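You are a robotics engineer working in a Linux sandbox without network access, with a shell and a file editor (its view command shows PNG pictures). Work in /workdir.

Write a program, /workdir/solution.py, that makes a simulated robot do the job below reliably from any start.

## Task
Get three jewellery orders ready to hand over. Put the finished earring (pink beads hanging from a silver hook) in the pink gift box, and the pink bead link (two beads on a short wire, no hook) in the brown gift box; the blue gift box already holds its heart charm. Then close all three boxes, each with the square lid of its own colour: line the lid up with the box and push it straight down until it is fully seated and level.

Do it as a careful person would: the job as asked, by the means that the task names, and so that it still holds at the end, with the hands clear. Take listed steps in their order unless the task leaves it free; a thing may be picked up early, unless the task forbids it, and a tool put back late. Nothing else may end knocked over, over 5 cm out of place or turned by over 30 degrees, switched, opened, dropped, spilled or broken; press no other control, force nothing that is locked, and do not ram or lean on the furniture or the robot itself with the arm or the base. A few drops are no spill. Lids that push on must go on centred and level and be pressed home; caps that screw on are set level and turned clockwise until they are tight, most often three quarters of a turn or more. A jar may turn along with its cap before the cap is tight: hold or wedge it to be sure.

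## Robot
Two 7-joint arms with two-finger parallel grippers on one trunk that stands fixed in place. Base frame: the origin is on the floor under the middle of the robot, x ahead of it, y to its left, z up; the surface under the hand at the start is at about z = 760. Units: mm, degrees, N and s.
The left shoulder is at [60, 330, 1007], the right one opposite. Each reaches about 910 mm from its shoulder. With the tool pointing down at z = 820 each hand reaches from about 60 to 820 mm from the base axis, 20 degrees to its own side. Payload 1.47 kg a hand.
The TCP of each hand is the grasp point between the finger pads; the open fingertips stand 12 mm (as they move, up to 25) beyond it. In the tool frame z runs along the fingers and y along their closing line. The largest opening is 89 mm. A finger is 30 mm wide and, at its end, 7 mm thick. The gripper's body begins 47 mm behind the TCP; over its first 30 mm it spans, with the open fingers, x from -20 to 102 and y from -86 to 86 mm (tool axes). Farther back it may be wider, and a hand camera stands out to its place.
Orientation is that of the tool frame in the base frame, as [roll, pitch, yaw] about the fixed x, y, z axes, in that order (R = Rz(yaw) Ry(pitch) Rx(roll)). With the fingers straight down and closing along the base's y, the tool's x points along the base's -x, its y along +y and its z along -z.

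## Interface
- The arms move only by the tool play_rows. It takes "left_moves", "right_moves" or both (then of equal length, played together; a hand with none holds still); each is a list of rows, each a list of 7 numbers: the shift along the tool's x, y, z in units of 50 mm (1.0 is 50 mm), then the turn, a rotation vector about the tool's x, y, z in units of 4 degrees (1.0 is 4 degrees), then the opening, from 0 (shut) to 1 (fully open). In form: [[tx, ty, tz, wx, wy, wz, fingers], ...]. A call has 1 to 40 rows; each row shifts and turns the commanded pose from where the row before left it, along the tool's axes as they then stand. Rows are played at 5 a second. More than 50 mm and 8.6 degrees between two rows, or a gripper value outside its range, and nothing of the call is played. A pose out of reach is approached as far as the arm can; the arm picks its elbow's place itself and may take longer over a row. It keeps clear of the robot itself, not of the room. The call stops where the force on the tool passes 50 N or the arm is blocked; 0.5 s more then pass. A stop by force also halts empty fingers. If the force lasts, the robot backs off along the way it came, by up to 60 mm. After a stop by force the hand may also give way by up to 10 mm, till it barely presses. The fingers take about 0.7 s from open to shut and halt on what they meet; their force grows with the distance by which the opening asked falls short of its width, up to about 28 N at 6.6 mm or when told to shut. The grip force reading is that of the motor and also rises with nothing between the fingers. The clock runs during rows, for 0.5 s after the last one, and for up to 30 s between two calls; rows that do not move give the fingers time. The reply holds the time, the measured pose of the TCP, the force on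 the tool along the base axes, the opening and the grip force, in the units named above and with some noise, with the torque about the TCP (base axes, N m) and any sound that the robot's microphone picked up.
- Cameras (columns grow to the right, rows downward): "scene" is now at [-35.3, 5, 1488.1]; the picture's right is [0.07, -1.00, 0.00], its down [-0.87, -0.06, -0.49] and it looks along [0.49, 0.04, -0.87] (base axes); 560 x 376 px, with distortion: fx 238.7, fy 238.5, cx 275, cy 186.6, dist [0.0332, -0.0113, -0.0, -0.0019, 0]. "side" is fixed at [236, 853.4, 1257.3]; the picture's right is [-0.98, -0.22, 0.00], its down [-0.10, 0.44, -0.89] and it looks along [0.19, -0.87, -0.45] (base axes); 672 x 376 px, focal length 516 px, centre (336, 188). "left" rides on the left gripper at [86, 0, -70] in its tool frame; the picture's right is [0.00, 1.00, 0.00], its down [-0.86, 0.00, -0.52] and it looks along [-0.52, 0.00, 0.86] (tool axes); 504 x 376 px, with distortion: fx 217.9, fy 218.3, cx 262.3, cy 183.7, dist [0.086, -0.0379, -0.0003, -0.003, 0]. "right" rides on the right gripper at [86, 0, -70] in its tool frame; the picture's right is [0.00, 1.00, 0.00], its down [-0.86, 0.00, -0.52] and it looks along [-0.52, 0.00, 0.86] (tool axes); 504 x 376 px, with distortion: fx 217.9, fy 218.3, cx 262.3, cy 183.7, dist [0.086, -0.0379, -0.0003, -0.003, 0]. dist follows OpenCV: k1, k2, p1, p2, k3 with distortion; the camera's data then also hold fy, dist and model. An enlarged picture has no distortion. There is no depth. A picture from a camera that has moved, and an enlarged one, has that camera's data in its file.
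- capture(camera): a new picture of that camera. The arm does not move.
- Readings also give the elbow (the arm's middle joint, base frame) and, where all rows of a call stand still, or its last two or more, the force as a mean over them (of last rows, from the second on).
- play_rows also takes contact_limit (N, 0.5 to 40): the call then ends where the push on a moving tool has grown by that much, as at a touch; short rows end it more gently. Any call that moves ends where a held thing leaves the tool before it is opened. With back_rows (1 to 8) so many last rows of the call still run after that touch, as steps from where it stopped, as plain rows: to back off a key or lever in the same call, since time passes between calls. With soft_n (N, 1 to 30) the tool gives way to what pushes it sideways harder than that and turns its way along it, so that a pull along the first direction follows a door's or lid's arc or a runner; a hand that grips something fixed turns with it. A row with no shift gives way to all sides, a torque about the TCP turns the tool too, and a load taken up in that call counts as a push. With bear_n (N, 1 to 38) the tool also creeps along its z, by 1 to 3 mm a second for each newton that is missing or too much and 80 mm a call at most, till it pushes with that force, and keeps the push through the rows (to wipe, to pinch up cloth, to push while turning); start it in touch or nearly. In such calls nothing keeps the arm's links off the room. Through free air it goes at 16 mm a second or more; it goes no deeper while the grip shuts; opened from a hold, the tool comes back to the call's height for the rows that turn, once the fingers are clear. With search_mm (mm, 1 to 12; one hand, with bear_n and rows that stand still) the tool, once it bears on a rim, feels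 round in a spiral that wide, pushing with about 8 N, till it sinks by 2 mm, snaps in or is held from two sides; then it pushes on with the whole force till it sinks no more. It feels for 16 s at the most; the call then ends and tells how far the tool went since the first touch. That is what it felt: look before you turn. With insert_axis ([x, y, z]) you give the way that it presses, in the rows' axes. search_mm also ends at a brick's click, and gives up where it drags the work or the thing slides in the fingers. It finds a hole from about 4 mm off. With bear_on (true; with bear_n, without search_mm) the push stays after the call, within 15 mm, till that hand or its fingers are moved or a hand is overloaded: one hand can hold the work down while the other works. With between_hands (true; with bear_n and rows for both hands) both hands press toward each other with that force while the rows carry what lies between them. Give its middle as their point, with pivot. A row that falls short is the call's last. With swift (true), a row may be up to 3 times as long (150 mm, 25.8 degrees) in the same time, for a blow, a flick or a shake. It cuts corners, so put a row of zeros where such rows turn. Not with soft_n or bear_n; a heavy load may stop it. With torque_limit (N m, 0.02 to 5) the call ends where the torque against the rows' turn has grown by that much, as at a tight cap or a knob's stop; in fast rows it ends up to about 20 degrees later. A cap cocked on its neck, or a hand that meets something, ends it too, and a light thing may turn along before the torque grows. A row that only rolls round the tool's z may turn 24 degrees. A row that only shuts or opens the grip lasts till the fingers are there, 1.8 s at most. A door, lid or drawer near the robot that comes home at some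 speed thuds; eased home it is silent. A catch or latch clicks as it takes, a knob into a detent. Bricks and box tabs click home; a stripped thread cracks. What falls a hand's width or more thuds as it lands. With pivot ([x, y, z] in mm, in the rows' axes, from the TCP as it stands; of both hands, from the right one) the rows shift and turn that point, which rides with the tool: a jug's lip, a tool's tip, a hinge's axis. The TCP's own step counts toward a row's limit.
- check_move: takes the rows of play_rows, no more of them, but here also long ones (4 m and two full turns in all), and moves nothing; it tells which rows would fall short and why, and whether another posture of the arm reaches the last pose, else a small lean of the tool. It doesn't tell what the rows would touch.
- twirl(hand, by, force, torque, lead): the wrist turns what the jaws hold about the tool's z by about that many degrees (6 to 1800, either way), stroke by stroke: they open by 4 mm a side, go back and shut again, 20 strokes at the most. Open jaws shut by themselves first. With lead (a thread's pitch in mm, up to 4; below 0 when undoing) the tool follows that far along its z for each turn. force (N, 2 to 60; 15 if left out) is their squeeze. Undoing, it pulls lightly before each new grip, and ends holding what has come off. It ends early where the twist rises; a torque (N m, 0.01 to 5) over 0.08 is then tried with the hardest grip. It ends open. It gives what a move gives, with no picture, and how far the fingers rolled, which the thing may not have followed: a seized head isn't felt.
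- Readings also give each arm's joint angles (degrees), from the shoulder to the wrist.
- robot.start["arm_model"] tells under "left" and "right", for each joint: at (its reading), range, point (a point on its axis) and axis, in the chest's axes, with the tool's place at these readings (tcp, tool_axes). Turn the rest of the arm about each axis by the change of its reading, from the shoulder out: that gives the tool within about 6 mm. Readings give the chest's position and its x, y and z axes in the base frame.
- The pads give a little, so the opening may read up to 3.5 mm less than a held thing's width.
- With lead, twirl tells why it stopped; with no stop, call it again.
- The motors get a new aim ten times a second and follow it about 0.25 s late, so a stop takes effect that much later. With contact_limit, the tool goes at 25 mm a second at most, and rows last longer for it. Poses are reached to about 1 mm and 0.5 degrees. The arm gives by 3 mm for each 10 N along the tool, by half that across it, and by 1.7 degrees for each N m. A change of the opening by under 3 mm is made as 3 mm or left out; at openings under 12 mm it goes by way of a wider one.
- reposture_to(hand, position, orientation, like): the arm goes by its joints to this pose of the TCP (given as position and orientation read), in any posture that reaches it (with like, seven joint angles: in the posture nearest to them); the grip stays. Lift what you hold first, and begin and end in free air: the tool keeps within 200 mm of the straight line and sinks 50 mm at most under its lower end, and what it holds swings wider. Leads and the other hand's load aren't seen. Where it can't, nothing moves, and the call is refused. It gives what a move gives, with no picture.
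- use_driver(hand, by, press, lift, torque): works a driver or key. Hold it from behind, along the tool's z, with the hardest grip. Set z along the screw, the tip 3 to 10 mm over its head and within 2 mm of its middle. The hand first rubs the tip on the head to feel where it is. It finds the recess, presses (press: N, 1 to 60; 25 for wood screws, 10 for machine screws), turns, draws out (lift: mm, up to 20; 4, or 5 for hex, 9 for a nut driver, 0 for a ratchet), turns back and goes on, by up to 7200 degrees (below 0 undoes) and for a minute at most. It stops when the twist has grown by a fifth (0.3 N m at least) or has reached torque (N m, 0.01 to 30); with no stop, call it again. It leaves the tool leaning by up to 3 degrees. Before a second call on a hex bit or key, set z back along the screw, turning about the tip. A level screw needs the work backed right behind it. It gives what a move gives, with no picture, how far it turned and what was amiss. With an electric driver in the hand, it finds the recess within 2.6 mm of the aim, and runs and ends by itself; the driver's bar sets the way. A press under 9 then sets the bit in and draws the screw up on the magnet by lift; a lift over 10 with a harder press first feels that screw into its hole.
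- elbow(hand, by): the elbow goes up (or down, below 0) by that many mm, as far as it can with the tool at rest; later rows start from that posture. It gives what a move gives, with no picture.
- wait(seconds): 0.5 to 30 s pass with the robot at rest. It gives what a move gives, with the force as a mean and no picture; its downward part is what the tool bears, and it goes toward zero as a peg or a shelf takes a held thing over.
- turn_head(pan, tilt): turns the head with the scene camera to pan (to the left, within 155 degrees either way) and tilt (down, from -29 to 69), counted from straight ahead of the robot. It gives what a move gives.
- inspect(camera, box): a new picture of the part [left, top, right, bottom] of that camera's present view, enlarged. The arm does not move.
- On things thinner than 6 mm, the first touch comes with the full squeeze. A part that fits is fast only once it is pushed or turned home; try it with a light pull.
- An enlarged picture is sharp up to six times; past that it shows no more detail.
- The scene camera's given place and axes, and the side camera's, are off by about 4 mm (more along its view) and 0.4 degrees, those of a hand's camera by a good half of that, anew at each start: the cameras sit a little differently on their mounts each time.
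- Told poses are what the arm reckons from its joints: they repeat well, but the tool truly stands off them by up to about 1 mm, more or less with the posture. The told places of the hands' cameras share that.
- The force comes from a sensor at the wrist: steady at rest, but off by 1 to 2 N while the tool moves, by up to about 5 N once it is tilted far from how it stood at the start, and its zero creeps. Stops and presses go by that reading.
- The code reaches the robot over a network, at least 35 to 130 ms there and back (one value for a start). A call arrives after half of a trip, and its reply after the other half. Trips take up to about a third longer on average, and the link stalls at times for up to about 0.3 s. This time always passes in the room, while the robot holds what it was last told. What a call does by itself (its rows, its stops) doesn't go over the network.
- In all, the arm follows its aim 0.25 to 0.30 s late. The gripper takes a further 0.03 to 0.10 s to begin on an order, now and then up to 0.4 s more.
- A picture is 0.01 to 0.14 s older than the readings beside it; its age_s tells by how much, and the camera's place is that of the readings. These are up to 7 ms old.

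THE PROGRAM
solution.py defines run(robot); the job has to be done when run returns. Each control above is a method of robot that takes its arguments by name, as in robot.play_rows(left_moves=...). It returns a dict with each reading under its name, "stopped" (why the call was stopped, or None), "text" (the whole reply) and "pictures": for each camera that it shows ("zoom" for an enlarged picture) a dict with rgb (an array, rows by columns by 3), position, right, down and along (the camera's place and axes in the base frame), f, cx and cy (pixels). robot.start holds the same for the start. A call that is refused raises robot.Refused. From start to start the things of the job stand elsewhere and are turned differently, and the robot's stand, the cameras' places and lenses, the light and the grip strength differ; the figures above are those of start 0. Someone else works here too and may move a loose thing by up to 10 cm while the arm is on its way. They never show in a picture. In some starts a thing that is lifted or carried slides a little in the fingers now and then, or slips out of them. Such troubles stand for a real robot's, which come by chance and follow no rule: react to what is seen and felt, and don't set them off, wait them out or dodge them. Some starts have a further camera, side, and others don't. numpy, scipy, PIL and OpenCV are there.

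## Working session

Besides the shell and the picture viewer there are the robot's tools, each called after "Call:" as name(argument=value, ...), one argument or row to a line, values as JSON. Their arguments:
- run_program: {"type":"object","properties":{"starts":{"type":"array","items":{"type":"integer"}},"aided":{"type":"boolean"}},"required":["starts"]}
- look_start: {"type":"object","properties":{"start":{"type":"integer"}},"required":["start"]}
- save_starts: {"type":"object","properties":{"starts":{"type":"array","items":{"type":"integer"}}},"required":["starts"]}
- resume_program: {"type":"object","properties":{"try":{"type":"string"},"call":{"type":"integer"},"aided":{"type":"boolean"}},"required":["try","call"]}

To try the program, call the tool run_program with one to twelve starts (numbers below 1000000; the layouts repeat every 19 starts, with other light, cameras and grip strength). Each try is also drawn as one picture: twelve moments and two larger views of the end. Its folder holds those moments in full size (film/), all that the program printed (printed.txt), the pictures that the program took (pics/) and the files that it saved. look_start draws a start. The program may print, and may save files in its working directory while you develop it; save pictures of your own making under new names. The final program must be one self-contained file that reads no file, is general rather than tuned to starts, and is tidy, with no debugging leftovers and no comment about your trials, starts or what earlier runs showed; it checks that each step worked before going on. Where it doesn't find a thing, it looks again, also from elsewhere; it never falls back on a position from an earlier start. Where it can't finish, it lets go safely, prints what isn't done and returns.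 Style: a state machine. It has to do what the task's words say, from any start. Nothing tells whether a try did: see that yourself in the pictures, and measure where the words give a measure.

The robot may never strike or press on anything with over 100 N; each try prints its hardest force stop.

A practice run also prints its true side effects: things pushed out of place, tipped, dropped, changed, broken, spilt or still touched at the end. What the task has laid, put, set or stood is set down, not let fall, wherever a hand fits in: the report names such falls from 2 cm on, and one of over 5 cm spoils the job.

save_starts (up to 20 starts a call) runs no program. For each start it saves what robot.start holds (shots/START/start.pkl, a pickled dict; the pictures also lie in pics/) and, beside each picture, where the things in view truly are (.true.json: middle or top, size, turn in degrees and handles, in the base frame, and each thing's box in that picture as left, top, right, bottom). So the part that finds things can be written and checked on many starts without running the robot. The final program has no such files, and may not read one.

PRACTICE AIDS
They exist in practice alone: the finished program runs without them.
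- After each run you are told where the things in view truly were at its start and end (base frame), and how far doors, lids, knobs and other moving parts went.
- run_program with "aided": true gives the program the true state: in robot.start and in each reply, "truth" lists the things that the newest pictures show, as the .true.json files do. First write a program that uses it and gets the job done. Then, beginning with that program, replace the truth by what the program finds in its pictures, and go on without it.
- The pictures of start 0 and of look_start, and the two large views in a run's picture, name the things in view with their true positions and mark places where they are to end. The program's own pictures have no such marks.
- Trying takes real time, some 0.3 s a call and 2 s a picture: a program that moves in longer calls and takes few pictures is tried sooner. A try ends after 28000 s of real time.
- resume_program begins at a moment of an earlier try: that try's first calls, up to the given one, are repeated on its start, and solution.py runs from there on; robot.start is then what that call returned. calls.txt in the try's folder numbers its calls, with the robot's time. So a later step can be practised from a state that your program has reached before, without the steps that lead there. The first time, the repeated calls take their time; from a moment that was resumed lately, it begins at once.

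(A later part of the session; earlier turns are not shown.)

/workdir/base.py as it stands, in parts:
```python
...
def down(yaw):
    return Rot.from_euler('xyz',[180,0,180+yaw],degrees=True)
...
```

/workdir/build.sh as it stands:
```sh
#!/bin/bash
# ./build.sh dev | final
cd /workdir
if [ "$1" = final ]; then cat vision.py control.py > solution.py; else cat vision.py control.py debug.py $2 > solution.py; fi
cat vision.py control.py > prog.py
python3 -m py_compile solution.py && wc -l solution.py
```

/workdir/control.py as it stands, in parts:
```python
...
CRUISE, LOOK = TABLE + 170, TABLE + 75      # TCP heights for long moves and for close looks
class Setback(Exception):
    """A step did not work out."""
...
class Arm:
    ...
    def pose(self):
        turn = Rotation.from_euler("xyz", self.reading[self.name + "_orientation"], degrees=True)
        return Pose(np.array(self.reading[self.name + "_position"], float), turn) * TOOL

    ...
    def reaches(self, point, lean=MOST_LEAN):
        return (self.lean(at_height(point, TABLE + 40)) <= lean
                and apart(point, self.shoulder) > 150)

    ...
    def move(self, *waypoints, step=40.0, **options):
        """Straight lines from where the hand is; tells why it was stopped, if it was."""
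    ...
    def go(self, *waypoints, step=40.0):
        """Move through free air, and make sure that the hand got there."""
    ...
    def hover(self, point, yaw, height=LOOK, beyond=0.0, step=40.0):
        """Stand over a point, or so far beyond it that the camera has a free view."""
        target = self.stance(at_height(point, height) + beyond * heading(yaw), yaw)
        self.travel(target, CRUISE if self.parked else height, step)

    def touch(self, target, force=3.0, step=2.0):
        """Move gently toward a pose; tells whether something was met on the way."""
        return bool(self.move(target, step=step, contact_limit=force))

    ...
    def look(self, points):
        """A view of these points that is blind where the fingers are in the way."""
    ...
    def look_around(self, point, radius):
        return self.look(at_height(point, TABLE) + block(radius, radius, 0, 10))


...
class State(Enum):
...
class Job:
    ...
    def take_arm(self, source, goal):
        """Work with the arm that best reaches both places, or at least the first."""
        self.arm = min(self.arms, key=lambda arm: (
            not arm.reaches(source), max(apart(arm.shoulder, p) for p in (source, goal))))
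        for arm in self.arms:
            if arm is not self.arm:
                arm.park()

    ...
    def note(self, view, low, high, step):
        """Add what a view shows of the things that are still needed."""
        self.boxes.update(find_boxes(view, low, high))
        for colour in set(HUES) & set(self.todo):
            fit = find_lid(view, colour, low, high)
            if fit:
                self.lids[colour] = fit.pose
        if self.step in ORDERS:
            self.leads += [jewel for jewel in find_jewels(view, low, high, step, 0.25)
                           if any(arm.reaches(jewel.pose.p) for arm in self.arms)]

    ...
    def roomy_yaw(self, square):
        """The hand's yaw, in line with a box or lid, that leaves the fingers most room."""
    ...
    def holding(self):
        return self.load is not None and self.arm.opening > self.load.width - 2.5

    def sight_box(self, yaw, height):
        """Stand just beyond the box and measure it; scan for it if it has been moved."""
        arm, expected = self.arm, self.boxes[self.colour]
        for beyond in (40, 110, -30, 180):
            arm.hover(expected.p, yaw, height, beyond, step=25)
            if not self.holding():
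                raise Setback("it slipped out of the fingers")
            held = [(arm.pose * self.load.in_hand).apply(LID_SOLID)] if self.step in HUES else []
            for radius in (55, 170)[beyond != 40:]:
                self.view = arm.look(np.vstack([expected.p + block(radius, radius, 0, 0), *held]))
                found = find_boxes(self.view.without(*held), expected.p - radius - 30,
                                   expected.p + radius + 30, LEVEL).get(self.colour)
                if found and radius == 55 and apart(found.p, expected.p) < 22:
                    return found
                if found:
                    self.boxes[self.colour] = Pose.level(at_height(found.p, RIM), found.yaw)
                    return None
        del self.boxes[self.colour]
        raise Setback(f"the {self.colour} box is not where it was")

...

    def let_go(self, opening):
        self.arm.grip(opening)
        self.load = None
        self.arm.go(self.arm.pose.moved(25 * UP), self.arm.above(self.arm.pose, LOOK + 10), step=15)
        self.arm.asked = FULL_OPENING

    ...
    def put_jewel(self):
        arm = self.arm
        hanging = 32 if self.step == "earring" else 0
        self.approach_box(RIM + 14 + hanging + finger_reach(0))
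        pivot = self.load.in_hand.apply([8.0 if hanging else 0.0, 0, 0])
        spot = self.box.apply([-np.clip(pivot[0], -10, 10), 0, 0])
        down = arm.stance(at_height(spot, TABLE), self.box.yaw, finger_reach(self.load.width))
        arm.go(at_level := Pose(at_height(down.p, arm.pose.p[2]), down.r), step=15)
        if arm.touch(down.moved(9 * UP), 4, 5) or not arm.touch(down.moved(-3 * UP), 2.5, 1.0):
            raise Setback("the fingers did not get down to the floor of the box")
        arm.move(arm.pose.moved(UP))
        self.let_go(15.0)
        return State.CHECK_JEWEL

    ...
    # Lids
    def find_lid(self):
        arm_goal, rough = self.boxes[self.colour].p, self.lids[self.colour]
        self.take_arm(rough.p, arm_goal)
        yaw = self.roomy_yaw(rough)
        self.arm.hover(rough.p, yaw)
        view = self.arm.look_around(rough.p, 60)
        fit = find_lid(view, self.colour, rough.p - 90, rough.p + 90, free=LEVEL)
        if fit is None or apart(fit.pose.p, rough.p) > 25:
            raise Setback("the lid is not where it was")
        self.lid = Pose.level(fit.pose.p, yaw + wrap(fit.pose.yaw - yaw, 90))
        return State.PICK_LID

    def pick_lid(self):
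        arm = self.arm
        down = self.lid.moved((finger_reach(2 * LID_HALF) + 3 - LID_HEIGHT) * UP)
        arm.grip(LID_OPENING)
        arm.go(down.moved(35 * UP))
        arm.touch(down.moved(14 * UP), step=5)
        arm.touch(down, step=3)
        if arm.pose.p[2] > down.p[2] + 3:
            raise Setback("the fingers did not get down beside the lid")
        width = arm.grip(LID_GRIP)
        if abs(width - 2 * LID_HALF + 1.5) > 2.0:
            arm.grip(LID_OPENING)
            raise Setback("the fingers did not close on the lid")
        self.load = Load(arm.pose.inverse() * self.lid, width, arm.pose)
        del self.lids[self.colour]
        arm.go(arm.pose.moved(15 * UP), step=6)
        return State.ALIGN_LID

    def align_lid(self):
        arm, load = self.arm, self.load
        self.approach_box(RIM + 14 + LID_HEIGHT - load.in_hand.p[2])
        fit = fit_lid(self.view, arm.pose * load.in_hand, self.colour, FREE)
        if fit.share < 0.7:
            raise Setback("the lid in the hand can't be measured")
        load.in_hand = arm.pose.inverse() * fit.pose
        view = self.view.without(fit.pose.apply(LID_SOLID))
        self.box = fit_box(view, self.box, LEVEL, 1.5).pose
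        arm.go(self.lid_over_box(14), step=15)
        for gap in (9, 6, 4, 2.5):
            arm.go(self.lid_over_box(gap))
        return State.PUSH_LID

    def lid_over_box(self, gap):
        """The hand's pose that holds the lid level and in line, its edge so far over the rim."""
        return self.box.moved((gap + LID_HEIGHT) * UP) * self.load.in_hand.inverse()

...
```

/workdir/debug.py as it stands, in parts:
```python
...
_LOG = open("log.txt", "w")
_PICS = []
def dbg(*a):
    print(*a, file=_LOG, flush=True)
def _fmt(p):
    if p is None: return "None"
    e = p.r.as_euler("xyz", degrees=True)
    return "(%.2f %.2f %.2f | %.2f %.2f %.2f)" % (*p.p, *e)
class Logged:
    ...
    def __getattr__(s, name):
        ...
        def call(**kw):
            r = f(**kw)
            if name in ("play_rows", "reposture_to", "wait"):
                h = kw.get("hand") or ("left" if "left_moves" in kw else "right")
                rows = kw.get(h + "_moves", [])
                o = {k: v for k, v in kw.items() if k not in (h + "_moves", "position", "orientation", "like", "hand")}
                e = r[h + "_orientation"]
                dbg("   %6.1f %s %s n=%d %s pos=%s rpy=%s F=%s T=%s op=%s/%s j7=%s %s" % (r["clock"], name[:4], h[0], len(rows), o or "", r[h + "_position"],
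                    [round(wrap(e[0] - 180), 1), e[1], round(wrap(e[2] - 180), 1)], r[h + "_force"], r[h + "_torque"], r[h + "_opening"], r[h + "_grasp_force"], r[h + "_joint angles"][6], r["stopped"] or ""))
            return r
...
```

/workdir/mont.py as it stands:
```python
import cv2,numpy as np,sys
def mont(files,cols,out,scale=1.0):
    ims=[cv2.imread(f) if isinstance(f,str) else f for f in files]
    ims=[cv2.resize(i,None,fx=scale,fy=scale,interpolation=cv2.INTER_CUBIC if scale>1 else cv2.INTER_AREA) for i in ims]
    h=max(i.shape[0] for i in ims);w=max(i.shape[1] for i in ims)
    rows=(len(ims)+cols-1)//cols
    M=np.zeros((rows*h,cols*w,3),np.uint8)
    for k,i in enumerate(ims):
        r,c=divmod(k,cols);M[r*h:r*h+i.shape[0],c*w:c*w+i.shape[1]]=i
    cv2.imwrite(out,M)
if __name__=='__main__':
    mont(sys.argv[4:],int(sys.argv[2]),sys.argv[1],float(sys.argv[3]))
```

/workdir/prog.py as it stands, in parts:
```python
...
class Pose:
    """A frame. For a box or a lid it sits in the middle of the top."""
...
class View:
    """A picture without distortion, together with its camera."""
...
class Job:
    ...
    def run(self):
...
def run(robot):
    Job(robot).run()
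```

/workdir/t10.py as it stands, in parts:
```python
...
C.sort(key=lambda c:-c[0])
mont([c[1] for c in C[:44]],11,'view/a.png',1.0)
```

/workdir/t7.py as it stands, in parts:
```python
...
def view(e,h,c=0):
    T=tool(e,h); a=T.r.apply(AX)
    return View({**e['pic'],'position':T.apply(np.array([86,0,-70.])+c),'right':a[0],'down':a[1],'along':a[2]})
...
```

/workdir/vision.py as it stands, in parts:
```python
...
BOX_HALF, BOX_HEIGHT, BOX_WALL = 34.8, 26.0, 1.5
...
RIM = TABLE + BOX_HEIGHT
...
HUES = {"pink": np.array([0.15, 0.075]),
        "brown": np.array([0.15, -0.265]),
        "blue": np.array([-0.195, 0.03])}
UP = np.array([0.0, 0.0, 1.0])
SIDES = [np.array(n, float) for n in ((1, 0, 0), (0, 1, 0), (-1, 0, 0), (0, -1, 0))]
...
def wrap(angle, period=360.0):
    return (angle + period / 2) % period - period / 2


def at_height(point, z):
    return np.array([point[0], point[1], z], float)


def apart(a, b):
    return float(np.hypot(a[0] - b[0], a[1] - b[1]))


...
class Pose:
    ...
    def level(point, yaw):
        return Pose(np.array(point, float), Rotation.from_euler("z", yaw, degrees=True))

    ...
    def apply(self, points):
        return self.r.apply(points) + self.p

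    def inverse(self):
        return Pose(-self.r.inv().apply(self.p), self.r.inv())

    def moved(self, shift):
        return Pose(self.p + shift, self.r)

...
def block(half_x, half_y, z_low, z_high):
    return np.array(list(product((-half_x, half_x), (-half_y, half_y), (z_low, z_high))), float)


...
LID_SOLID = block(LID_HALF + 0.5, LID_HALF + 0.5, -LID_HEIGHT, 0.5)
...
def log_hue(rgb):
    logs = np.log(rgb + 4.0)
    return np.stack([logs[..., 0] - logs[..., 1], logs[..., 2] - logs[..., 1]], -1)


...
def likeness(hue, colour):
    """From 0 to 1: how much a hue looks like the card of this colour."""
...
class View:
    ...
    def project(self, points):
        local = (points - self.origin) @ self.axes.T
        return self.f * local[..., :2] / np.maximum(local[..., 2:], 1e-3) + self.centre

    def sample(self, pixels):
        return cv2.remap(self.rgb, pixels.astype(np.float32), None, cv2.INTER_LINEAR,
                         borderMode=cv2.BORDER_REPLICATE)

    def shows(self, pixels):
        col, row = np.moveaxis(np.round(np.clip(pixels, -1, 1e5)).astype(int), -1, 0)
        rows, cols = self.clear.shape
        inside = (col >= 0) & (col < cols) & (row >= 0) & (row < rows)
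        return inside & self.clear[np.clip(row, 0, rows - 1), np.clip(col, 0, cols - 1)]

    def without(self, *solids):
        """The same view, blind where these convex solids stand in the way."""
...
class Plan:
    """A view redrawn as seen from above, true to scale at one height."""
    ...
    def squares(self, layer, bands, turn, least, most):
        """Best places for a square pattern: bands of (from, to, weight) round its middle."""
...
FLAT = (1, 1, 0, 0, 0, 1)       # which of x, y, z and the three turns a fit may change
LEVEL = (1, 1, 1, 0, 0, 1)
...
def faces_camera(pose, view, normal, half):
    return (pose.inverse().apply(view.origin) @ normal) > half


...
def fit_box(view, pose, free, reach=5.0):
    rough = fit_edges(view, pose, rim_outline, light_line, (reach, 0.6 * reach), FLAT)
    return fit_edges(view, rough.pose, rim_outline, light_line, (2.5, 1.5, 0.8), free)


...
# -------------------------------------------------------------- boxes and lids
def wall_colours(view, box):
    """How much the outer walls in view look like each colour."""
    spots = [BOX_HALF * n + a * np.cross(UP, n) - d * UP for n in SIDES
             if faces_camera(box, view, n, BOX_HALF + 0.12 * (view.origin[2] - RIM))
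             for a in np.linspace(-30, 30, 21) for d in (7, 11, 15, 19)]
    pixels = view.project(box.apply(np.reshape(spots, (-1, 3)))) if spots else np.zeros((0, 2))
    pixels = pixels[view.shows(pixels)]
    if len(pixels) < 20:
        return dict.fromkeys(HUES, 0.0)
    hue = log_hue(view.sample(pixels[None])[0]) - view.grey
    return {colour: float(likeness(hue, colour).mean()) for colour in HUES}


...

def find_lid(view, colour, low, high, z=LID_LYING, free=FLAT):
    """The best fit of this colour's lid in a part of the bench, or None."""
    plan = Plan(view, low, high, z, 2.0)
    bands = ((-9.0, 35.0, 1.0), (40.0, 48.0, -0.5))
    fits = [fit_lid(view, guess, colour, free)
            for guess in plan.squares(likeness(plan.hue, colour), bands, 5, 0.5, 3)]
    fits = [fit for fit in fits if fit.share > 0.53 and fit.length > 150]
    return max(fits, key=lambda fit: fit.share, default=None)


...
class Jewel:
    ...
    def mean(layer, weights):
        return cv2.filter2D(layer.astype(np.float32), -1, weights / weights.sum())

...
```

```bash
cd /workdir && head -70 runs/007_start0/log.txt | cut -c1-230; cat > pics.py <<'E'
import pickle,numpy as np,cv2,sys
from mont import mont
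from prog import *
def load(run):
    return pickle.load(open(f'runs/{run}/pics.pkl','rb'))
def view_of(p):
    return View(dict(rgb=p['rgb'],f=p['f'],cx=p['centre'][0]+.5,cy=p['centre'][1]+.5),Pose(p['origin'],Rotation.from_matrix(p['axes'].T)))
def hand_of(p): return Pose(p['hand'],Rotation.from_quat(p['quat']))
if __name__=='__main__':
    ims=[]
    for a in sys.argv[3:]:
        if 'start' in a: P=load(a); run=a; continue
        im=P[int(a)]['rgb'][...,::-1].copy(); cv2.putText(im,f"{run[-7:]} {a}",(5,20),0,.6,(0,0,255),2); ims.append(im)
    mont(ims,int(sys.argv[1]),'view/a.png',float(sys.argv[2]))
E
python3 pics.py 3 0.8 007_start0 0 1 2 3 4 5
```

```text
== survey ['earring']
      1.5 repo l n=0  pos=[299.1, 500.2, 1059.8] rpy=[0.0, -0.1, 45.0] F=[0.3, -0.2, 0.0] T=[0.03, 0.05, -0.01] op=88.7/0.0 j7=-146.3 
      3.9 repo r n=0  pos=[300.7, -499.0, 1060.1] rpy=[0.0, 0.1, -44.8] F=[-0.1, -0.1, -0.1] T=[0.01, 0.01, 0.01] op=88.7/0.0 j7=-127.1 
   boxes {'blue': '(488.08 161.01 786.00 | 0.00 0.00 -0.37)', 'pink': '(496.63 -67.76 786.00 | 0.00 0.00 63.03)', 'brown': '(350.80 -21.15 786.00 | 0.00 0.00 20.76)'} lids {'blue': '(367.59 163.14 772.00 | 0.00 0.00 70.30)', 'brow
   leads [([538.0, -297.0], 0.71, 123), ([567.0, 377.0], 0.68, 0), ([752.0, 350.0], 0.44, 0), ([859.0, 398.0], 0.43, 63), ([758.0, 317.0], 0.4, 0), ([727.0, 337.0], 0.4, 0), ([763.0, 363.0], 0.39, 0), ([724.0, 320.0], 0.38, 0)]
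== choose ['earring']
== find_jewel ['earring']
     14.4 play r n=23  pos=[539.5, -298.1, 834.6] rpy=[-0.1, 0.3, 168.8] F=[0.2, 0.0, 0.2] T=[0.01, 0.05, 0.01] op=88.7/0.1 j7=6.0 
    pic 0 ['calibrate', '_calibrate', 'look']
    mount right True [-88.35   1.16  71.  ]
    pic 1 ['look', 'look_around', 'nearest_jewel']
    jewels [([527.5, -296.0], 172, 0.71, 283)]
   jewel (527.50 -296.00 763.00 | 0.00 0.00 172.40) 0.71 283
== pick_jewel ['earring']
     16.2 play r n=1  pos=[526.5, -297.0, 825.5] rpy=[0.0, -0.2, 172.5] F=[0.2, -0.1, 0.0] T=[0.02, 0.03, 0.0] op=88.7/0.0 j7=3.1 
    pic 2 ['look', 'look_around', 'nearest_jewel']
    jewels [([527.0, -296.0], 172, 0.73, 287)]
    grasp [-6.  0.  0.] turn 0 opening 18.0
     18.0 play r n=2  pos=[526.5, -297.0, 825.4] rpy=[0.0, -0.2, 172.4] F=[0.2, 0.0, 0.1] T=[0.02, 0.03, 0.01] op=17.7/0.0 j7=3.1 
     18.7 play r n=1  pos=[532.5, -296.1, 825.2] rpy=[0.0, -0.2, 172.5] F=[0.3, 0.1, -0.2] T=[-0.03, 0.05, 0.01] op=17.7/0.1 j7=2.7 
     20.7 play r n=7 {'contact_limit': 3.0} pos=[533.0, -297.1, 793.2] rpy=[0.0, -0.1, 172.0] F=[0.1, 0.0, 0.0] T=[0.0, 0.03, 0.01] op=17.7/0.1 j7=0.2 
     23.2 play r n=12 {'contact_limit': 2.5} pos=[533.2, -297.4, 785.7] rpy=[0.0, 0.1, 172.0] F=[0.0, -0.1, 0.0] T=[0.0, 0.02, 0.0] op=17.7/0.0 j7=-0.5 stopped in row 10 (right hand): the force on the tool changed by as much as wa
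     24.5 play r n=2  pos=[533.1, -297.4, 785.7] rpy=[0.0, 0.1, 172.0] F=[-0.5, 0.2, 0.8] T=[-0.01, 0.01, 0.01] op=6.4/27.3 j7=-0.5 
     25.9 play r n=4  pos=[532.8, -297.3, 805.4] rpy=[-0.1, 0.1, 172.0] F=[0.1, 0.3, 0.3] T=[-0.04, 0.04, 0.0] op=6.4/27.7 j7=1.3 
   jewel (527.00 -296.00 763.00 | 0.00 0.00 172.27) 0.73 287
== put_jewel ['earring']
     31.5 play r n=25  pos=[532.2, -86.7, 856.8] rpy=[-0.1, -0.3, -26.5] F=[0.1, -0.1, 0.1] T=[0.0, 0.02, 0.01] op=6.4/27.6 j7=-128.0 
    pic 3 ['look', 'sight_box', 'approach_box']
    pic 4 ['look', 'sight_box', 'approach_box']
     33.2 play r n=3  pos=[593.9, -116.5, 856.8] rpy=[-0.3, 0.1, -27.4] F=[-0.2, 0.2, 0.0] T=[0.0, 0.0, 0.0] op=6.4/27.7 j7=-133.0 
    pic 5 ['look', 'sight_box', 'approach_box']
     35.3 play r n=6  pos=[470.1, -55.7, 857.0] rpy=[0.4, -0.1, -27.1] F=[0.2, 0.1, 0.2] T=[-0.01, 0.05, -0.01] op=6.4/27.4 j7=-119.4 
    pic 6 ['look', 'sight_box', 'approach_box']
     36.9 play r n=3  pos=[524.0, -87.2, 857.3] rpy=[0.1, 0.1, -28.3] F=[-0.3, 0.1, 0.2] T=[0.0, -0.03, -0.01] op=6.4/28.1 j7=-125.6 
    pic 7 ['look', 'sight_box', 'approach_box']
    pic 8 ['look', 'sight_box', 'approach_box']
     38.6 play r n=3  pos=[584.7, -119.7, 856.1] rpy=[-0.3, 0.0, -28.5] F=[0.1, -0.1, 0.5] T=[0.02, 0.03, 0.01] op=6.4/27.8 j7=-132.3 
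    pic 9 ['look', 'sight_box', 'approach_box']
     40.6 play r n=6  pos=[462.3, -54.3, 857.0] rpy=[0.3, 0.0, -28.6] F=[-0.3, 0.0, 0.3] T=[0.0, -0.04, 0.01] op=6.4/27.7 j7=-117.2 
    pic 10 ['look', 'sight_box', 'approach_box']
     42.2 play r n=3  pos=[524.0, -86.5, 856.4] rpy=[-0.3, 0.0, -28.5] F=[-0.2, 0.1, 0.0] T=[-0.01, -0.05, 0.0] op=6.4/27.7 j7=-126.1 
    pic 11 ['look', 'sight_box', 'approach_box']
    pic 12 ['look', 'sight_box', 'approach_box']
     44.0 play r n=3  pos=[584.5, -120.8, 856.1] rpy=[0.2, 0.2, -28.4] F=[0.1, 0.1, -0.4] T=[-0.02, 0.01, 0.0] op=6.4/27.2 j7=-132.4 
    pic 13 ['look', 'sight_box', 'approach_box']
     46.1 play r n=6  pos=[461.9, -54.1, 857.7] rpy=[-0.2, -0.3, -28.4] F=[0.1, -0.1, 0.0] T=[0.02, 0.03, 0.0] op=6.4/27.9 j7=-118.2 
    pic 14 ['look', 'sight_box', 'approach_box']
     47.6 play r n=3  pos=[523.8, -87.2, 857.0] rpy=[0.2, 0.2, -28.4] F=[0.2, 0.3, -0.3] T=[-0.03, 0.03, 0.0] op=6.4/27.4 j7=-125.0 
    pic 15 ['look', 'sight_box', 'approach_box']
    pic 16 ['look', 'sight_box', 'approach_box']
     49.3 play r n=3  pos=[584.8, -119.6, 856.0] rpy=[-0.2, -0.2, -28.4] F=[-0.3, 0.2, 0.0] T=[-0.02, -0.03, 0.0] op=6.4/27.3 j7=-133.1 
    pic 17 ['look', 'sight_box', 'approach_box']
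     51.4 play r n=6  pos=[462.0, -55.4, 856.6] rpy=[0.1, 0.0, -28.5] F=[0.1, -0.3, -0.1] T=[0.02, 0.0, 0.02] op=6.4/27.6 j7=-117.8 
    pic 18 ['look', 'sight_box', 'approach_box']
!! setback the pink box can't be measured
   box None in_hand (6.20 -0.54 -22.71 | 0.00 0.10 0.27)
== recover ['earring']
     56.9 play r n=23  pos=[533.9, -296.0, 820.7] rpy=[-0.1, -0.2, 172.1] F=[0.0, 0.0, -0.1] T=[-0.01, 0.02, 0.0] op=6.4/27.6 j7=3.5 
     61.5 play r n=20 {'contact_limit': 3.0} pos=[533.9, -296.4, 786.0] rpy=[-0.1, -0.2, 172.1] F=[0.0, 0.1, 0.4] T=[-0.03, 0.01, 0.01] op=6.4/27.8 j7=0.5 stopped in row 20 (right hand): the force on the tool changed by as much as
     62.6 play r n=2  pos=[533.9, -296.4, 786.0] rpy=[-0.1, -0.2, 172.1] F=[0.0, 0.1, 0.2] T=[-0.02, 0.01, 0.01] op=13.9/0.1 j7=0.6 
== survey ['earring']
     64.1 play r n=4  pos=[534.0, -296.5, 929.7] rpy=[-0.1, 0.0, 172.2] F=[-0.2, 0.0, -0.5] T=[0.02, -0.02, 0.0] op=13.9/0.0 j7=10.1 
     65.4 play r n=4  pos=[440.1, -377.5, 1000.0] rpy=[0.0, -0.1, 172.1] F=[0.0, -0.2, 0.3] T=[0.03, 0.02, 0.0] op=88.7/0.1 j7=11.2 
     68.9 repo r n=0  pos=[299.9, -499.8, 1059.8] rpy=[-0.1, -0.1, -44.9] F=[0.3, 0.0, 0.1] T=[0.0, 0.06, 0.01] op=88.7/0.0 j7=-127.1 
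   boxes {'blue': '(488.24 161.03 786.00 | 0.00 0.00 -0.39)', 'pink': '(496.81 -67.75 786.00 | 0.00 0.00 63.01)', 'brown': '(350.96 -21.15 786.00 | 0.00 0.00 20.74)'} lids {'blue': '(367.80 163.15 772.00 | 0.00 0.00 70.25)', 'brow
   leads [([538.0, -296.0], 0.72, 35), ([567.0, 377.0], 0.7, 0), ([859.0, 398.0], 0.47, 0), ([752.0, 350.0], 0.44, 0), ([724.0, 320.0], 0.39, 0), ([759.0, 318.0], 0.38, 0), ([727.0, 337.0], 0.38, 0), ([757.0, 334.0], 0.37, 0)]
== choose ['earring']
== find_jewel ['earring']
     76.2 play r n=12  pos=[538.7, -296.6, 835.0] rpy=[0.1, -0.1, -17.6] F=[0.3, 0.4, 0.3] T=[-0.05, 0.07, 0.0] op=88.7/0.0 j7=-127.4 
    pic 19 ['look', 'look_around', 'nearest_jewel']
```

View /workdir/view/a.png

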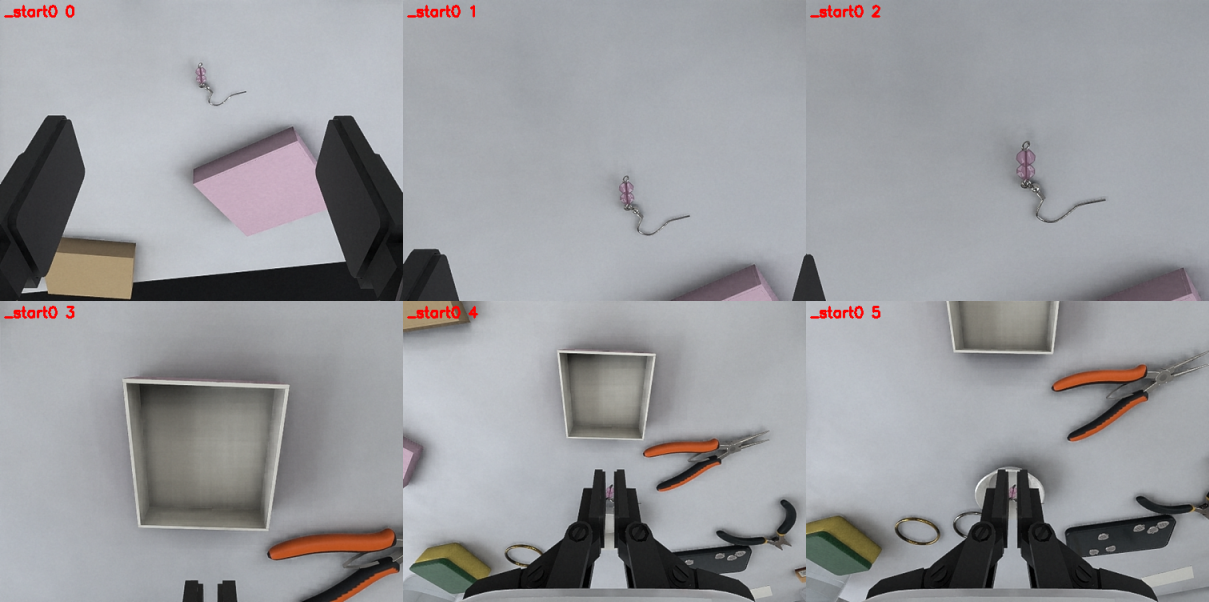

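```bash
cd /workdir && grep -n -B7 "setback the fingers" runs/007_start0/log.txt | cut -c1-260 | head -40; grep -m1 -o "stopped in row.*" runs/007_start0/log.txt;  grep -A12 -m2 "== find_lid" runs/007_start0/log.txt | cut -c1-200 | tail -14
```

```text
142-    150.9 play r n=4  pos=[551.7, -300.4, 805.4] rpy=[0.1, 0.2, -21.0] F=[0.1, 0.2, -0.2] T=[-0.01, 0.04, 0.0] op=5.5/26.9 j7=-122.3 
143-   jewel (546.00 -299.00 763.00 | 0.00 0.00 159.18) 0.79 277
144-== put_jewel ['earring']
145-    154.7 play r n=16  pos=[478.7, -105.4, 857.2] rpy=[0.4, 0.1, -116.8] F=[0.5, -0.4, 0.2] T=[0.05, 0.07, 0.0] op=5.5/27.6 j7=-18.4 
146-    pic 39 ['look', 'sight_box', 'approach_box']
147-    155.8 play r n=2  pos=[482.5, -76.3, 857.2] rpy=[-0.2, -0.3, -118.5] F=[0.5, 0.1, 0.1] T=[0.0, 0.08, 0.01] op=5.5/27.0 j7=-11.8 
148-    159.0 play r n=13 {'contact_limit': 4} pos=[483.8, -78.1, 802.2] rpy=[0.2, -0.1, -118.4] F=[0.1, -0.3, 1.2] T=[0.01, 0.01, 0.0] op=5.5/27.0 j7=-6.0 stopped in row 13 (right hand): the force on the tool changed by as much as was asked; the commanded pos
149:!! setback the fingers did not get down to the floor of the box
--
295-    295.8 play r n=4  pos=[597.7, -321.2, 805.2] rpy=[-0.1, 0.1, -20.4] F=[-0.2, 0.3, 0.2] T=[-0.05, -0.01, -0.01] op=5.5/27.2 j7=-125.7 
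296-   jewel (591.50 -318.50 763.00 | 0.00 0.00 159.48) 0.81 300
297-== put_jewel ['earring']
298-    299.8 play r n=17  pos=[477.1, -103.2, 856.9] rpy=[0.2, -0.2, -119.0] F=[0.8, 0.2, 0.4] T=[-0.04, 0.11, 0.0] op=5.5/26.9 j7=-14.7 
299-    pic 78 ['look', 'sight_box', 'approach_box']
300-    301.0 play r n=2  pos=[483.7, -76.1, 856.7] rpy=[0.0, 0.3, -118.6] F=[0.2, 0.0, 0.2] T=[-0.01, 0.01, 0.0] op=5.5/26.9 j7=-10.4 
301-    304.2 play r n=13 {'contact_limit': 4} pos=[482.0, -77.2, 803.1] rpy=[-0.2, -0.3, -118.5] F=[0.0, 0.3, 0.6] T=[-0.04, 0.01, 0.0] op=5.5/27.0 j7=-5.7 stopped in row 13 (right hand): the force on the tool changed by as much as was asked; the commanded po
302:!! setback the fingers did not get down to the floor of the box
--
559-    pic 122 ['look', 'look_around', 'find_lid']
560-   lid (359.09 168.80 772.61 | 0.00 0.00 70.35)
561-== pick_lid ['blue']
562-    589.6 play l n=2  pos=[368.0, 163.1, 834.7] rpy=[-0.5, -0.1, 70.5] F=[-0.3, -0.3, 0.1] T=[0.06, -0.03, 0.04] op=80.9/0.0 j7=-82.2 
563-    590.4 play l n=1  pos=[359.3, 169.2, 816.3] rpy=[-0.1, 0.1, 70.5] F=[-0.5, -0.2, -0.4] T=[0.05, -0.06, 0.04] op=80.9/0.1 j7=-82.0 
564-    591.9 play l n=5 {'contact_limit': 3.0} pos=[360.1, 168.5, 795.5] rpy=[0.3, -0.1, 70.2] F=[-0.6, -0.4, -0.3] T=[0.07, -0.07, 0.04] op=80.9/0.1 j7=-82.2 
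565-    593.5 play l n=5 {'contact_limit': 3.0} pos=[359.4, 168.3, 787.3] rpy=[0.2, -0.1, 70.2] F=[0.0, -0.4, 0.5] T=[0.08, -0.01, 0.03] op=80.9/0.2 j7=-82.0 stopped in row 5 (left hand): the force on the tool changed by as much as was asked; the commanded pos
566:!! setback the fingers did not get down beside the lid
stopped in row 10 (right hand): the force on the tool changed by as much as was asked; the commanded pose now lies on the row's line, as far along as the tool got
--
== find_lid ['blue']
    605.2 play l n=19  pos=[356.5, 225.5, 834.8] rpy=[0.0, 0.3, 158.4] F=[0.2, -0.8, -0.4] T=[0.13, 0.03, 0.04] op=88.7/0.1 j7=-10.2 
    pic 123 ['look', 'look_around', 'find_lid']
   lid (349.83 224.42 772.71 | 0.00 0.00 158.60)
== pick_lid ['blue']
    606.5 play l n=2  pos=[356.5, 225.5, 835.1] rpy=[0.1, 0.2, 158.4] F=[-0.3, -0.5, -0.3] T=[0.1, -0.04, 0.04] op=80.9/0.1 j7=-10.3 
    607.3 play l n=1  pos=[350.6, 224.0, 816.8] rpy=[0.1, 0.2, 158.3] F=[0.1, -0.8, 0.1] T=[0.13, 0.0, 0.04] op=80.9/0.1 j7=-9.5 
    608.8 play l n=5 {'contact_limit': 3.0} pos=[349.1, 224.4, 794.7] rpy=[-0.2, 0.1, 158.6] F=[-0.5, -0.3, 0.1] T=[0.07, -0.09, 0.04] op=80.9/0.1 j7=-8.5 
    610.4 play l n=5 {'contact_limit': 3.0} pos=[350.4, 224.2, 781.6] rpy=[-0.1, -0.2, 158.9] F=[-0.5, -0.6, -0.1] T=[0.11, -0.07, 0.04] op=80.9/0.0 j7=-6.9 
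    611.5 play l n=2  pos=[350.4, 224.2, 781.9] rpy=[0.1, -0.2, 158.9] F=[-1.1, -0.7, 2.7] T=[0.21, -0.07, 0.04] op=73.1/15.3 j7=-6.5 
    612.7 play l n=3  pos=[350.0, 224.5, 796.3] rpy=[-0.1, -0.2, 158.9] F=[-0.5, -0.8, -0.2] T=[0.14, -0.05, 0.04] op=73.1/15.2 j7=-8.1 
== align_lid ['blue']
    617.9 play l n=23  pos=[528.6, 161.3, 821.6] rpy=[0.1, 0.0, -0.5] F=[-0.1, -0.4, 0.0] T=[0.07, 0.0, 0.03] op=73.1/15.4 j7=-153.1 
```

```bash
cd /workdir && python3 - <<'E'
s=open('vision.py').read()
a=s.index('def wall_colours(');b=s.index('def find_lid(')
s=s[:a]+'''def colours_at(view, points):
    """How much these points look like each colour of card; None if they are not in view."""
    pixels = view.project(points)
    pixels = pixels[view.shows(pixels)]
    if len(pixels) < 20:
        return None
    hue = log_hue(view.sample(pixels[None])[0]) - view.grey
    return {colour: float(likeness(hue, colour).mean()) for colour in HUES}


def find_boxes(view, low, high, free=FLAT):
    """The open boxes in a part of the bench, the clearest first, as (colour, pose).

    The colour is None where the view shows none of the outer walls.
    """
    plan = Plan(view, low, high, RIM, 1.25)
    detail = np.clip(plan.light - cv2.GaussianBlur(plan.light, (0, 0), 2.5), -0.05, 0.05) / 0.05
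    bands = ((29.5, 32.5, -0.7), (33.0, 35.5, 1.0), (36.0, 38.5, -0.3))
    ranked = []
    for guess in plan.squares(detail, bands, 3, 0.25, 8):
        fit = fit_box(view, guess, free, 3.5)
        box, eye = fit.pose, view.origin[2] - RIM
        if fit.share < 0.6 or fit.length < 120 or abs(box.p[2] - RIM) > 4:
            continue
        spots = [BOX_HALF * n + a * np.cross(UP, n) - d * UP for n in SIDES
                 if faces_camera(box, view, n, BOX_HALF + 0.2 * eye)
                 for a in np.linspace(-30, 30, 21) for d in (7, 11, 15, 19)]
        walls = colours_at(view, box.apply(spots)) if spots else None
        if walls is None:
            ranked.append((fit.share, None, box))
        elif max(walls.values()) > 0.3:
            ranked.append((fit.share + max(walls.values()), max(walls, key=walls.get), box))
    return [entry[1:] for entry in sorted(ranked, key=lambda entry: -entry[0])]


'''+s[b:]
open('vision.py','w').write(s)

s=open('control.py').read()
s=s.replace('''        self.boxes.update(find_boxes(view, low, high))
''','''        self.boxes.update({colour: box for colour, box in find_boxes(view, low, high)[::-1] if colour})
''')
a=s.index('    def sight_box(');b=s.index('    def let_go(')
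s=s[:a]+'''    def sight_box(self, point, radius):
        """The box of the present colour near a point, as the hand camera sees it now."""
        if not self.holding():
            raise Setback("it slipped out of the fingers")
        held = [(self.arm.pose * self.load.in_hand).apply(LID_SOLID)] if self.step in HUES else []
        self.view = self.arm.look(np.vstack([point + block(radius, radius, 0, 0), *held]))
        others = [box for colour, box in self.boxes.items() if colour != self.colour]
        for colour, box in find_boxes(self.view.without(*held), point - radius - 25,
                                      point + radius + 25, LEVEL):
            if colour == self.colour or not (colour or any(apart(box.p, o.p) < 40 for o in others)):
                return box
        return None

    def scan_for_box(self, point, yaw, height):
        for beyond in (40, 110, -30, 180):
            self.arm.hover(point, yaw, height, beyond, step=25)
            box = self.sight_box(point, 150)
            if box:
                return box
        del self.boxes[self.colour]
        raise Setback(f"the {self.colour} box is not where it was")

    def approach_box(self, height):
        """Stand just beyond the box, in line with it, till two looks at it agree."""
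        box, last = self.boxes[self.colour], None
        for _ in range(6):
            if not self.arm.reaches(box.p, 10):
                raise Setback(f"the {self.colour} box is out of this hand's reach")
            roomy = self.roomy_yaw(self.boxes[self.colour])
            yaw = roomy + wrap(box.yaw - roomy, 90)
            self.arm.hover(box.p, yaw, height, 40, step=25)
            box = self.sight_box(box.p, 50) or self.scan_for_box(box.p, yaw, height)
            if apart(box.p, self.boxes[self.colour].p) > 20:
                self.boxes[self.colour] = Pose.level(at_height(box.p, RIM), box.yaw)
            elif last and apart(box.p, last.p) < 0.8:
                self.box = Pose.level(box.p, yaw + wrap(box.yaw - yaw, 90))
                return
            last = box
        raise Setback(f"the {self.colour} box can't be measured")

'''+s[b:]
a=s.index('    def find_lid(self)');b=s.index('    def pick_lid(')
s=s[:a]+'''    def sight_lid(self, point, radius):
        fit = find_lid(self.arm.look_around(point, radius), self.colour,
                       point - radius - 30, point + radius + 30, free=LEVEL)
        return fit and fit.pose

    def find_lid(self):
        """Stand over the lid, in line with it, till two looks at it agree."""
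        lid, last = self.lids[self.colour], None
        for _ in range(5):
            self.take_arm(lid.p, self.boxes[self.colour].p)
            roomy = self.roomy_yaw(self.lids[self.colour])
            yaw = roomy + wrap(lid.yaw - roomy, 90)
            self.arm.hover(lid.p, yaw, LOOK - 12 * bool(last))
            lid = self.sight_lid(lid.p, 55) or self.sight_lid(lid.p, 150)
            if lid is None:
                break
            if apart(lid.p, self.lids[self.colour].p) > 20:
                self.lids[self.colour] = lid
            elif last and apart(lid.p, last.p) < 1.0:
                self.lid = Pose.level(lid.p, yaw + wrap(lid.yaw - yaw, 90))
                return State.PICK_LID
            last = lid
        raise Setback("the lid is not where it was")

'''+s[b:]
s=s.replace('''        if arm.touch(down.moved(9 * UP), 4, 5) or not arm.touch(down.moved(-3 * UP), 2.5, 1.0):
            raise Setback("the fingers did not get down to the floor of the box")
''','''        arm.touch(down.moved(9 * UP), 2.5, 5)
        while arm.pose.p[2] > down.p[2] + 1.8 and arm.reading[arm.name + "_force"][2] < 12:
            arm.move(arm.pose.moved(-1.5 * UP))
        arm.look(arm.pose.apply(block(30, 30, -50, 0)))
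''')
s=s.replace('''        for gap in (9, 6, 4, 2.5):
            arm.go(self.lid_over_box(gap))
''','''        for gap in (9, 6, 4, 2.5, 2.5, 2.5, 2.5):
            arm.go(self.lid_over_box(gap))
''')
open('control.py','w').write(s)
s=open('debug.py').read()
s=s.replace('_PICS = []\n','_PICS = []\nTRIES = 2\n')
s=s.replace('r["stopped"] or ""))','(r["stopped"] or "")[:90]))')
s+='''
_lob = Job.lid_over_box
def _lid_over_box(self, gap):
    r = _lob(self, gap); dbg("    gap", round(gap, 1), "target", _fmt(r), "now off", _fmt(r.inverse() * self.arm.pose)); return r
Job.lid_over_box = _lid_over_box
_sb = Job.sight_box
def _sight_box(self, p, radius):
    r = _sb(self, p, radius); dbg("    sight_box", radius, _fmt(r)); return r
Job.sight_box = _sight_box
'''
open('debug.py','w').write(s)
E
./build.sh dev
```

```text
1234 solution.py
```

Call:
run_program(
  starts=[0,3],
)

```text
start 0: the program ran to its end; ended at 275 s after 251 calls; force stops 0; side effects: none; picture: runs/008_start0/film.png
truly, at the start (base frame, mm): gift box middle [344.0, -22.0, 773.0], turned -69.0 degrees; gift box middle [488.0, -68.0, 773.0], turned 152.0 degrees; gift box lid middle [429.0, -323.0, 766.0], turned 111.0 degrees; gift box lid middle [345.0, -160.0, 766.0], turned 160.0 degrees; gift box lid middle [360.0, 162.0, 766.0], turned 70.0 degrees; gift box middle [480.0, 160.0, 773.0], turned -90.0 degrees; heart charm middle [489.0, 160.0, 762.0], turned -90.0 degrees; bead drop middle [529.0, -296.0, 763.0], turned to -60.6 degrees (shut -125.0, open 125.0); sorting dish middle [650.0, -150.0, 772.0], turned -90.0 degrees; round-nose pliers handle middle [582.0, -5.0, 766.0], turned to -0.0 degrees (shut 0.0, open 15.0); round-nose pliers middle [607.0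, -2.0, 766.0], turned -90.0 degrees; steel bangle middle [700.0, -235.0, 762.0], turned -90.0 degrees; brass bangle middle [670.0, -320.0, 762.0], turned -90.0 degrees; sponge middle [630.0, -430.0, 776.0]; sorting dish middle [630.0, 430.0, 772.0], turned -90.0 degrees
truly, at the end (base frame, mm): gift box middle [344.0, -23.0, 773.0], turned -69.0 degrees; gift box middle [490.0, -67.0, 773.0], turned 152.0 degrees; gift box lid middle [489.0, -67.0, 781.0], turned 152.0 degrees; gift box lid middle [344.0, -23.0, 781.0], turned -159.0 degrees; gift box lid middle [479.0, 159.0, 787.0], turned 0.0 degrees; gift box middle [479.0, 161.0, 773.0], turned -90.0 degrees; kitchen scale tare button middle [574.0, 665.0, 779.0], slid to -0.0 (shut 0.0, open 2.0); sponge middle [630.0, -430.0, 776.0]; sorting dish middle [630.0, 430.0, 772.0], turned -90.0 degrees; water jug middle [680.0, -575.0, 832.0], turned -70.0 degrees
truly, parts that move: bead drop turns from -125 (shut) to 125 (open) degrees: -60.6 at the start, -66.9 to -60.6 on the way, -63.8 at the end; round-nose pliers handle turns from 0 (shut) to 15 (open) degrees: -0 at the start, -0 to -0 on the way, -0 at the end; kitchen scale tare button slides from 0 (shut) to 2 (open) mm: -0 at the start, -0 to -0 on the way, -0 at the end; cleaner time key slides from 0 (shut) to 2 (open) mm: -0 at the start, -0 to -0 on the way, -0 at the end; flat-nose pliers handle turns from 0 (shut) to 24 (open) degrees: -0 at the start, -0 to -0 on the way, -0 at the end; cleaner lid turns from 0 (shut) to 100 (open) degrees: -0 at the start, -0 to -0 on the way, -0 at the end
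blue: the lid is not seated
blue: a thing is nowhere to be seen
Not done: the blue box is not closed.

start 3: the program ran to its end; ended at 330 s after 294 calls; force stops 0; side effects: none; picture: runs/008_start3/film.png
truly, at the start (base frame, mm): gift box middle [449.0, -136.0, 773.0], turned 149.0 degrees; gift box middle [475.0, 103.0, 773.0], turned -79.0 degrees; gift box lid middle [583.0, -110.0, 766.0], turned 144.0 degrees; gift box lid middle [448.0, -347.0, 766.0], turned -82.0 degrees; gift box lid middle [601.0, 492.0, 766.0], turned -147.0 degrees; gift box middle [580.0, 160.0, 773.0], turned -90.0 degrees; heart charm middle [589.0, 160.0, 762.0], turned -90.0 degrees
truly, at the end (base frame, mm): gift box middle [446.0, -137.0, 773.0], turned 149.0 degrees; gift box middle [473.0, 101.0, 773.0], turned -78.0 degrees; gift box lid middle [475.0, 102.0, 786.0], turned 102.0 degrees; gift box lid middle [447.0, -135.0, 786.0], turned 59.0 degrees; gift box lid middle [581.0, 160.0, 781.0], turned 180.0 degrees; gift box middle [581.0, 161.0, 773.0], turned -90.0 degrees
truly, parts that move: bead drop turns from -125 (shut) to 125 (open) degrees: -60.6 at the start, -60.6 to -17.2 on the way, -52.2 at the end; round-nose pliers handle turns from 0 (shut) to 15 (open) degrees: -0 at the start, -0 to -0 on the way, -0 at the end; top drawer unit drawer slides from 0 (shut) to 455 (open) mm: 0 at the start, 0 to 0 on the way, 0 at the end; cleaner time key slides from 0 (shut) to 2 (open) mm: -0 at the start, -0 to -0 on the way, -0 at the end; flat-nose pliers handle turns from 0 (shut) to 24 (open) degrees: -0 at the start, -0 to -0 on the way, -0 at the end; cleaner lid turns from 0 (shut) to 100 (open) degrees: -0 at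 the start, -0 to -0 on the way, -0 at the end; kitchen scale tare button slides from 0 (shut) to 2 (open) mm: -0 at the start, -0 to -0 on the way, -0 at the end
pink: the right arm fell short of its aim
pink: a thing is nowhere to be seen
brown: the lid is not seated
brown: a thing is nowhere to be seen
Not done: the pink box is not closed.
Not done: the brown box is not closed.
```

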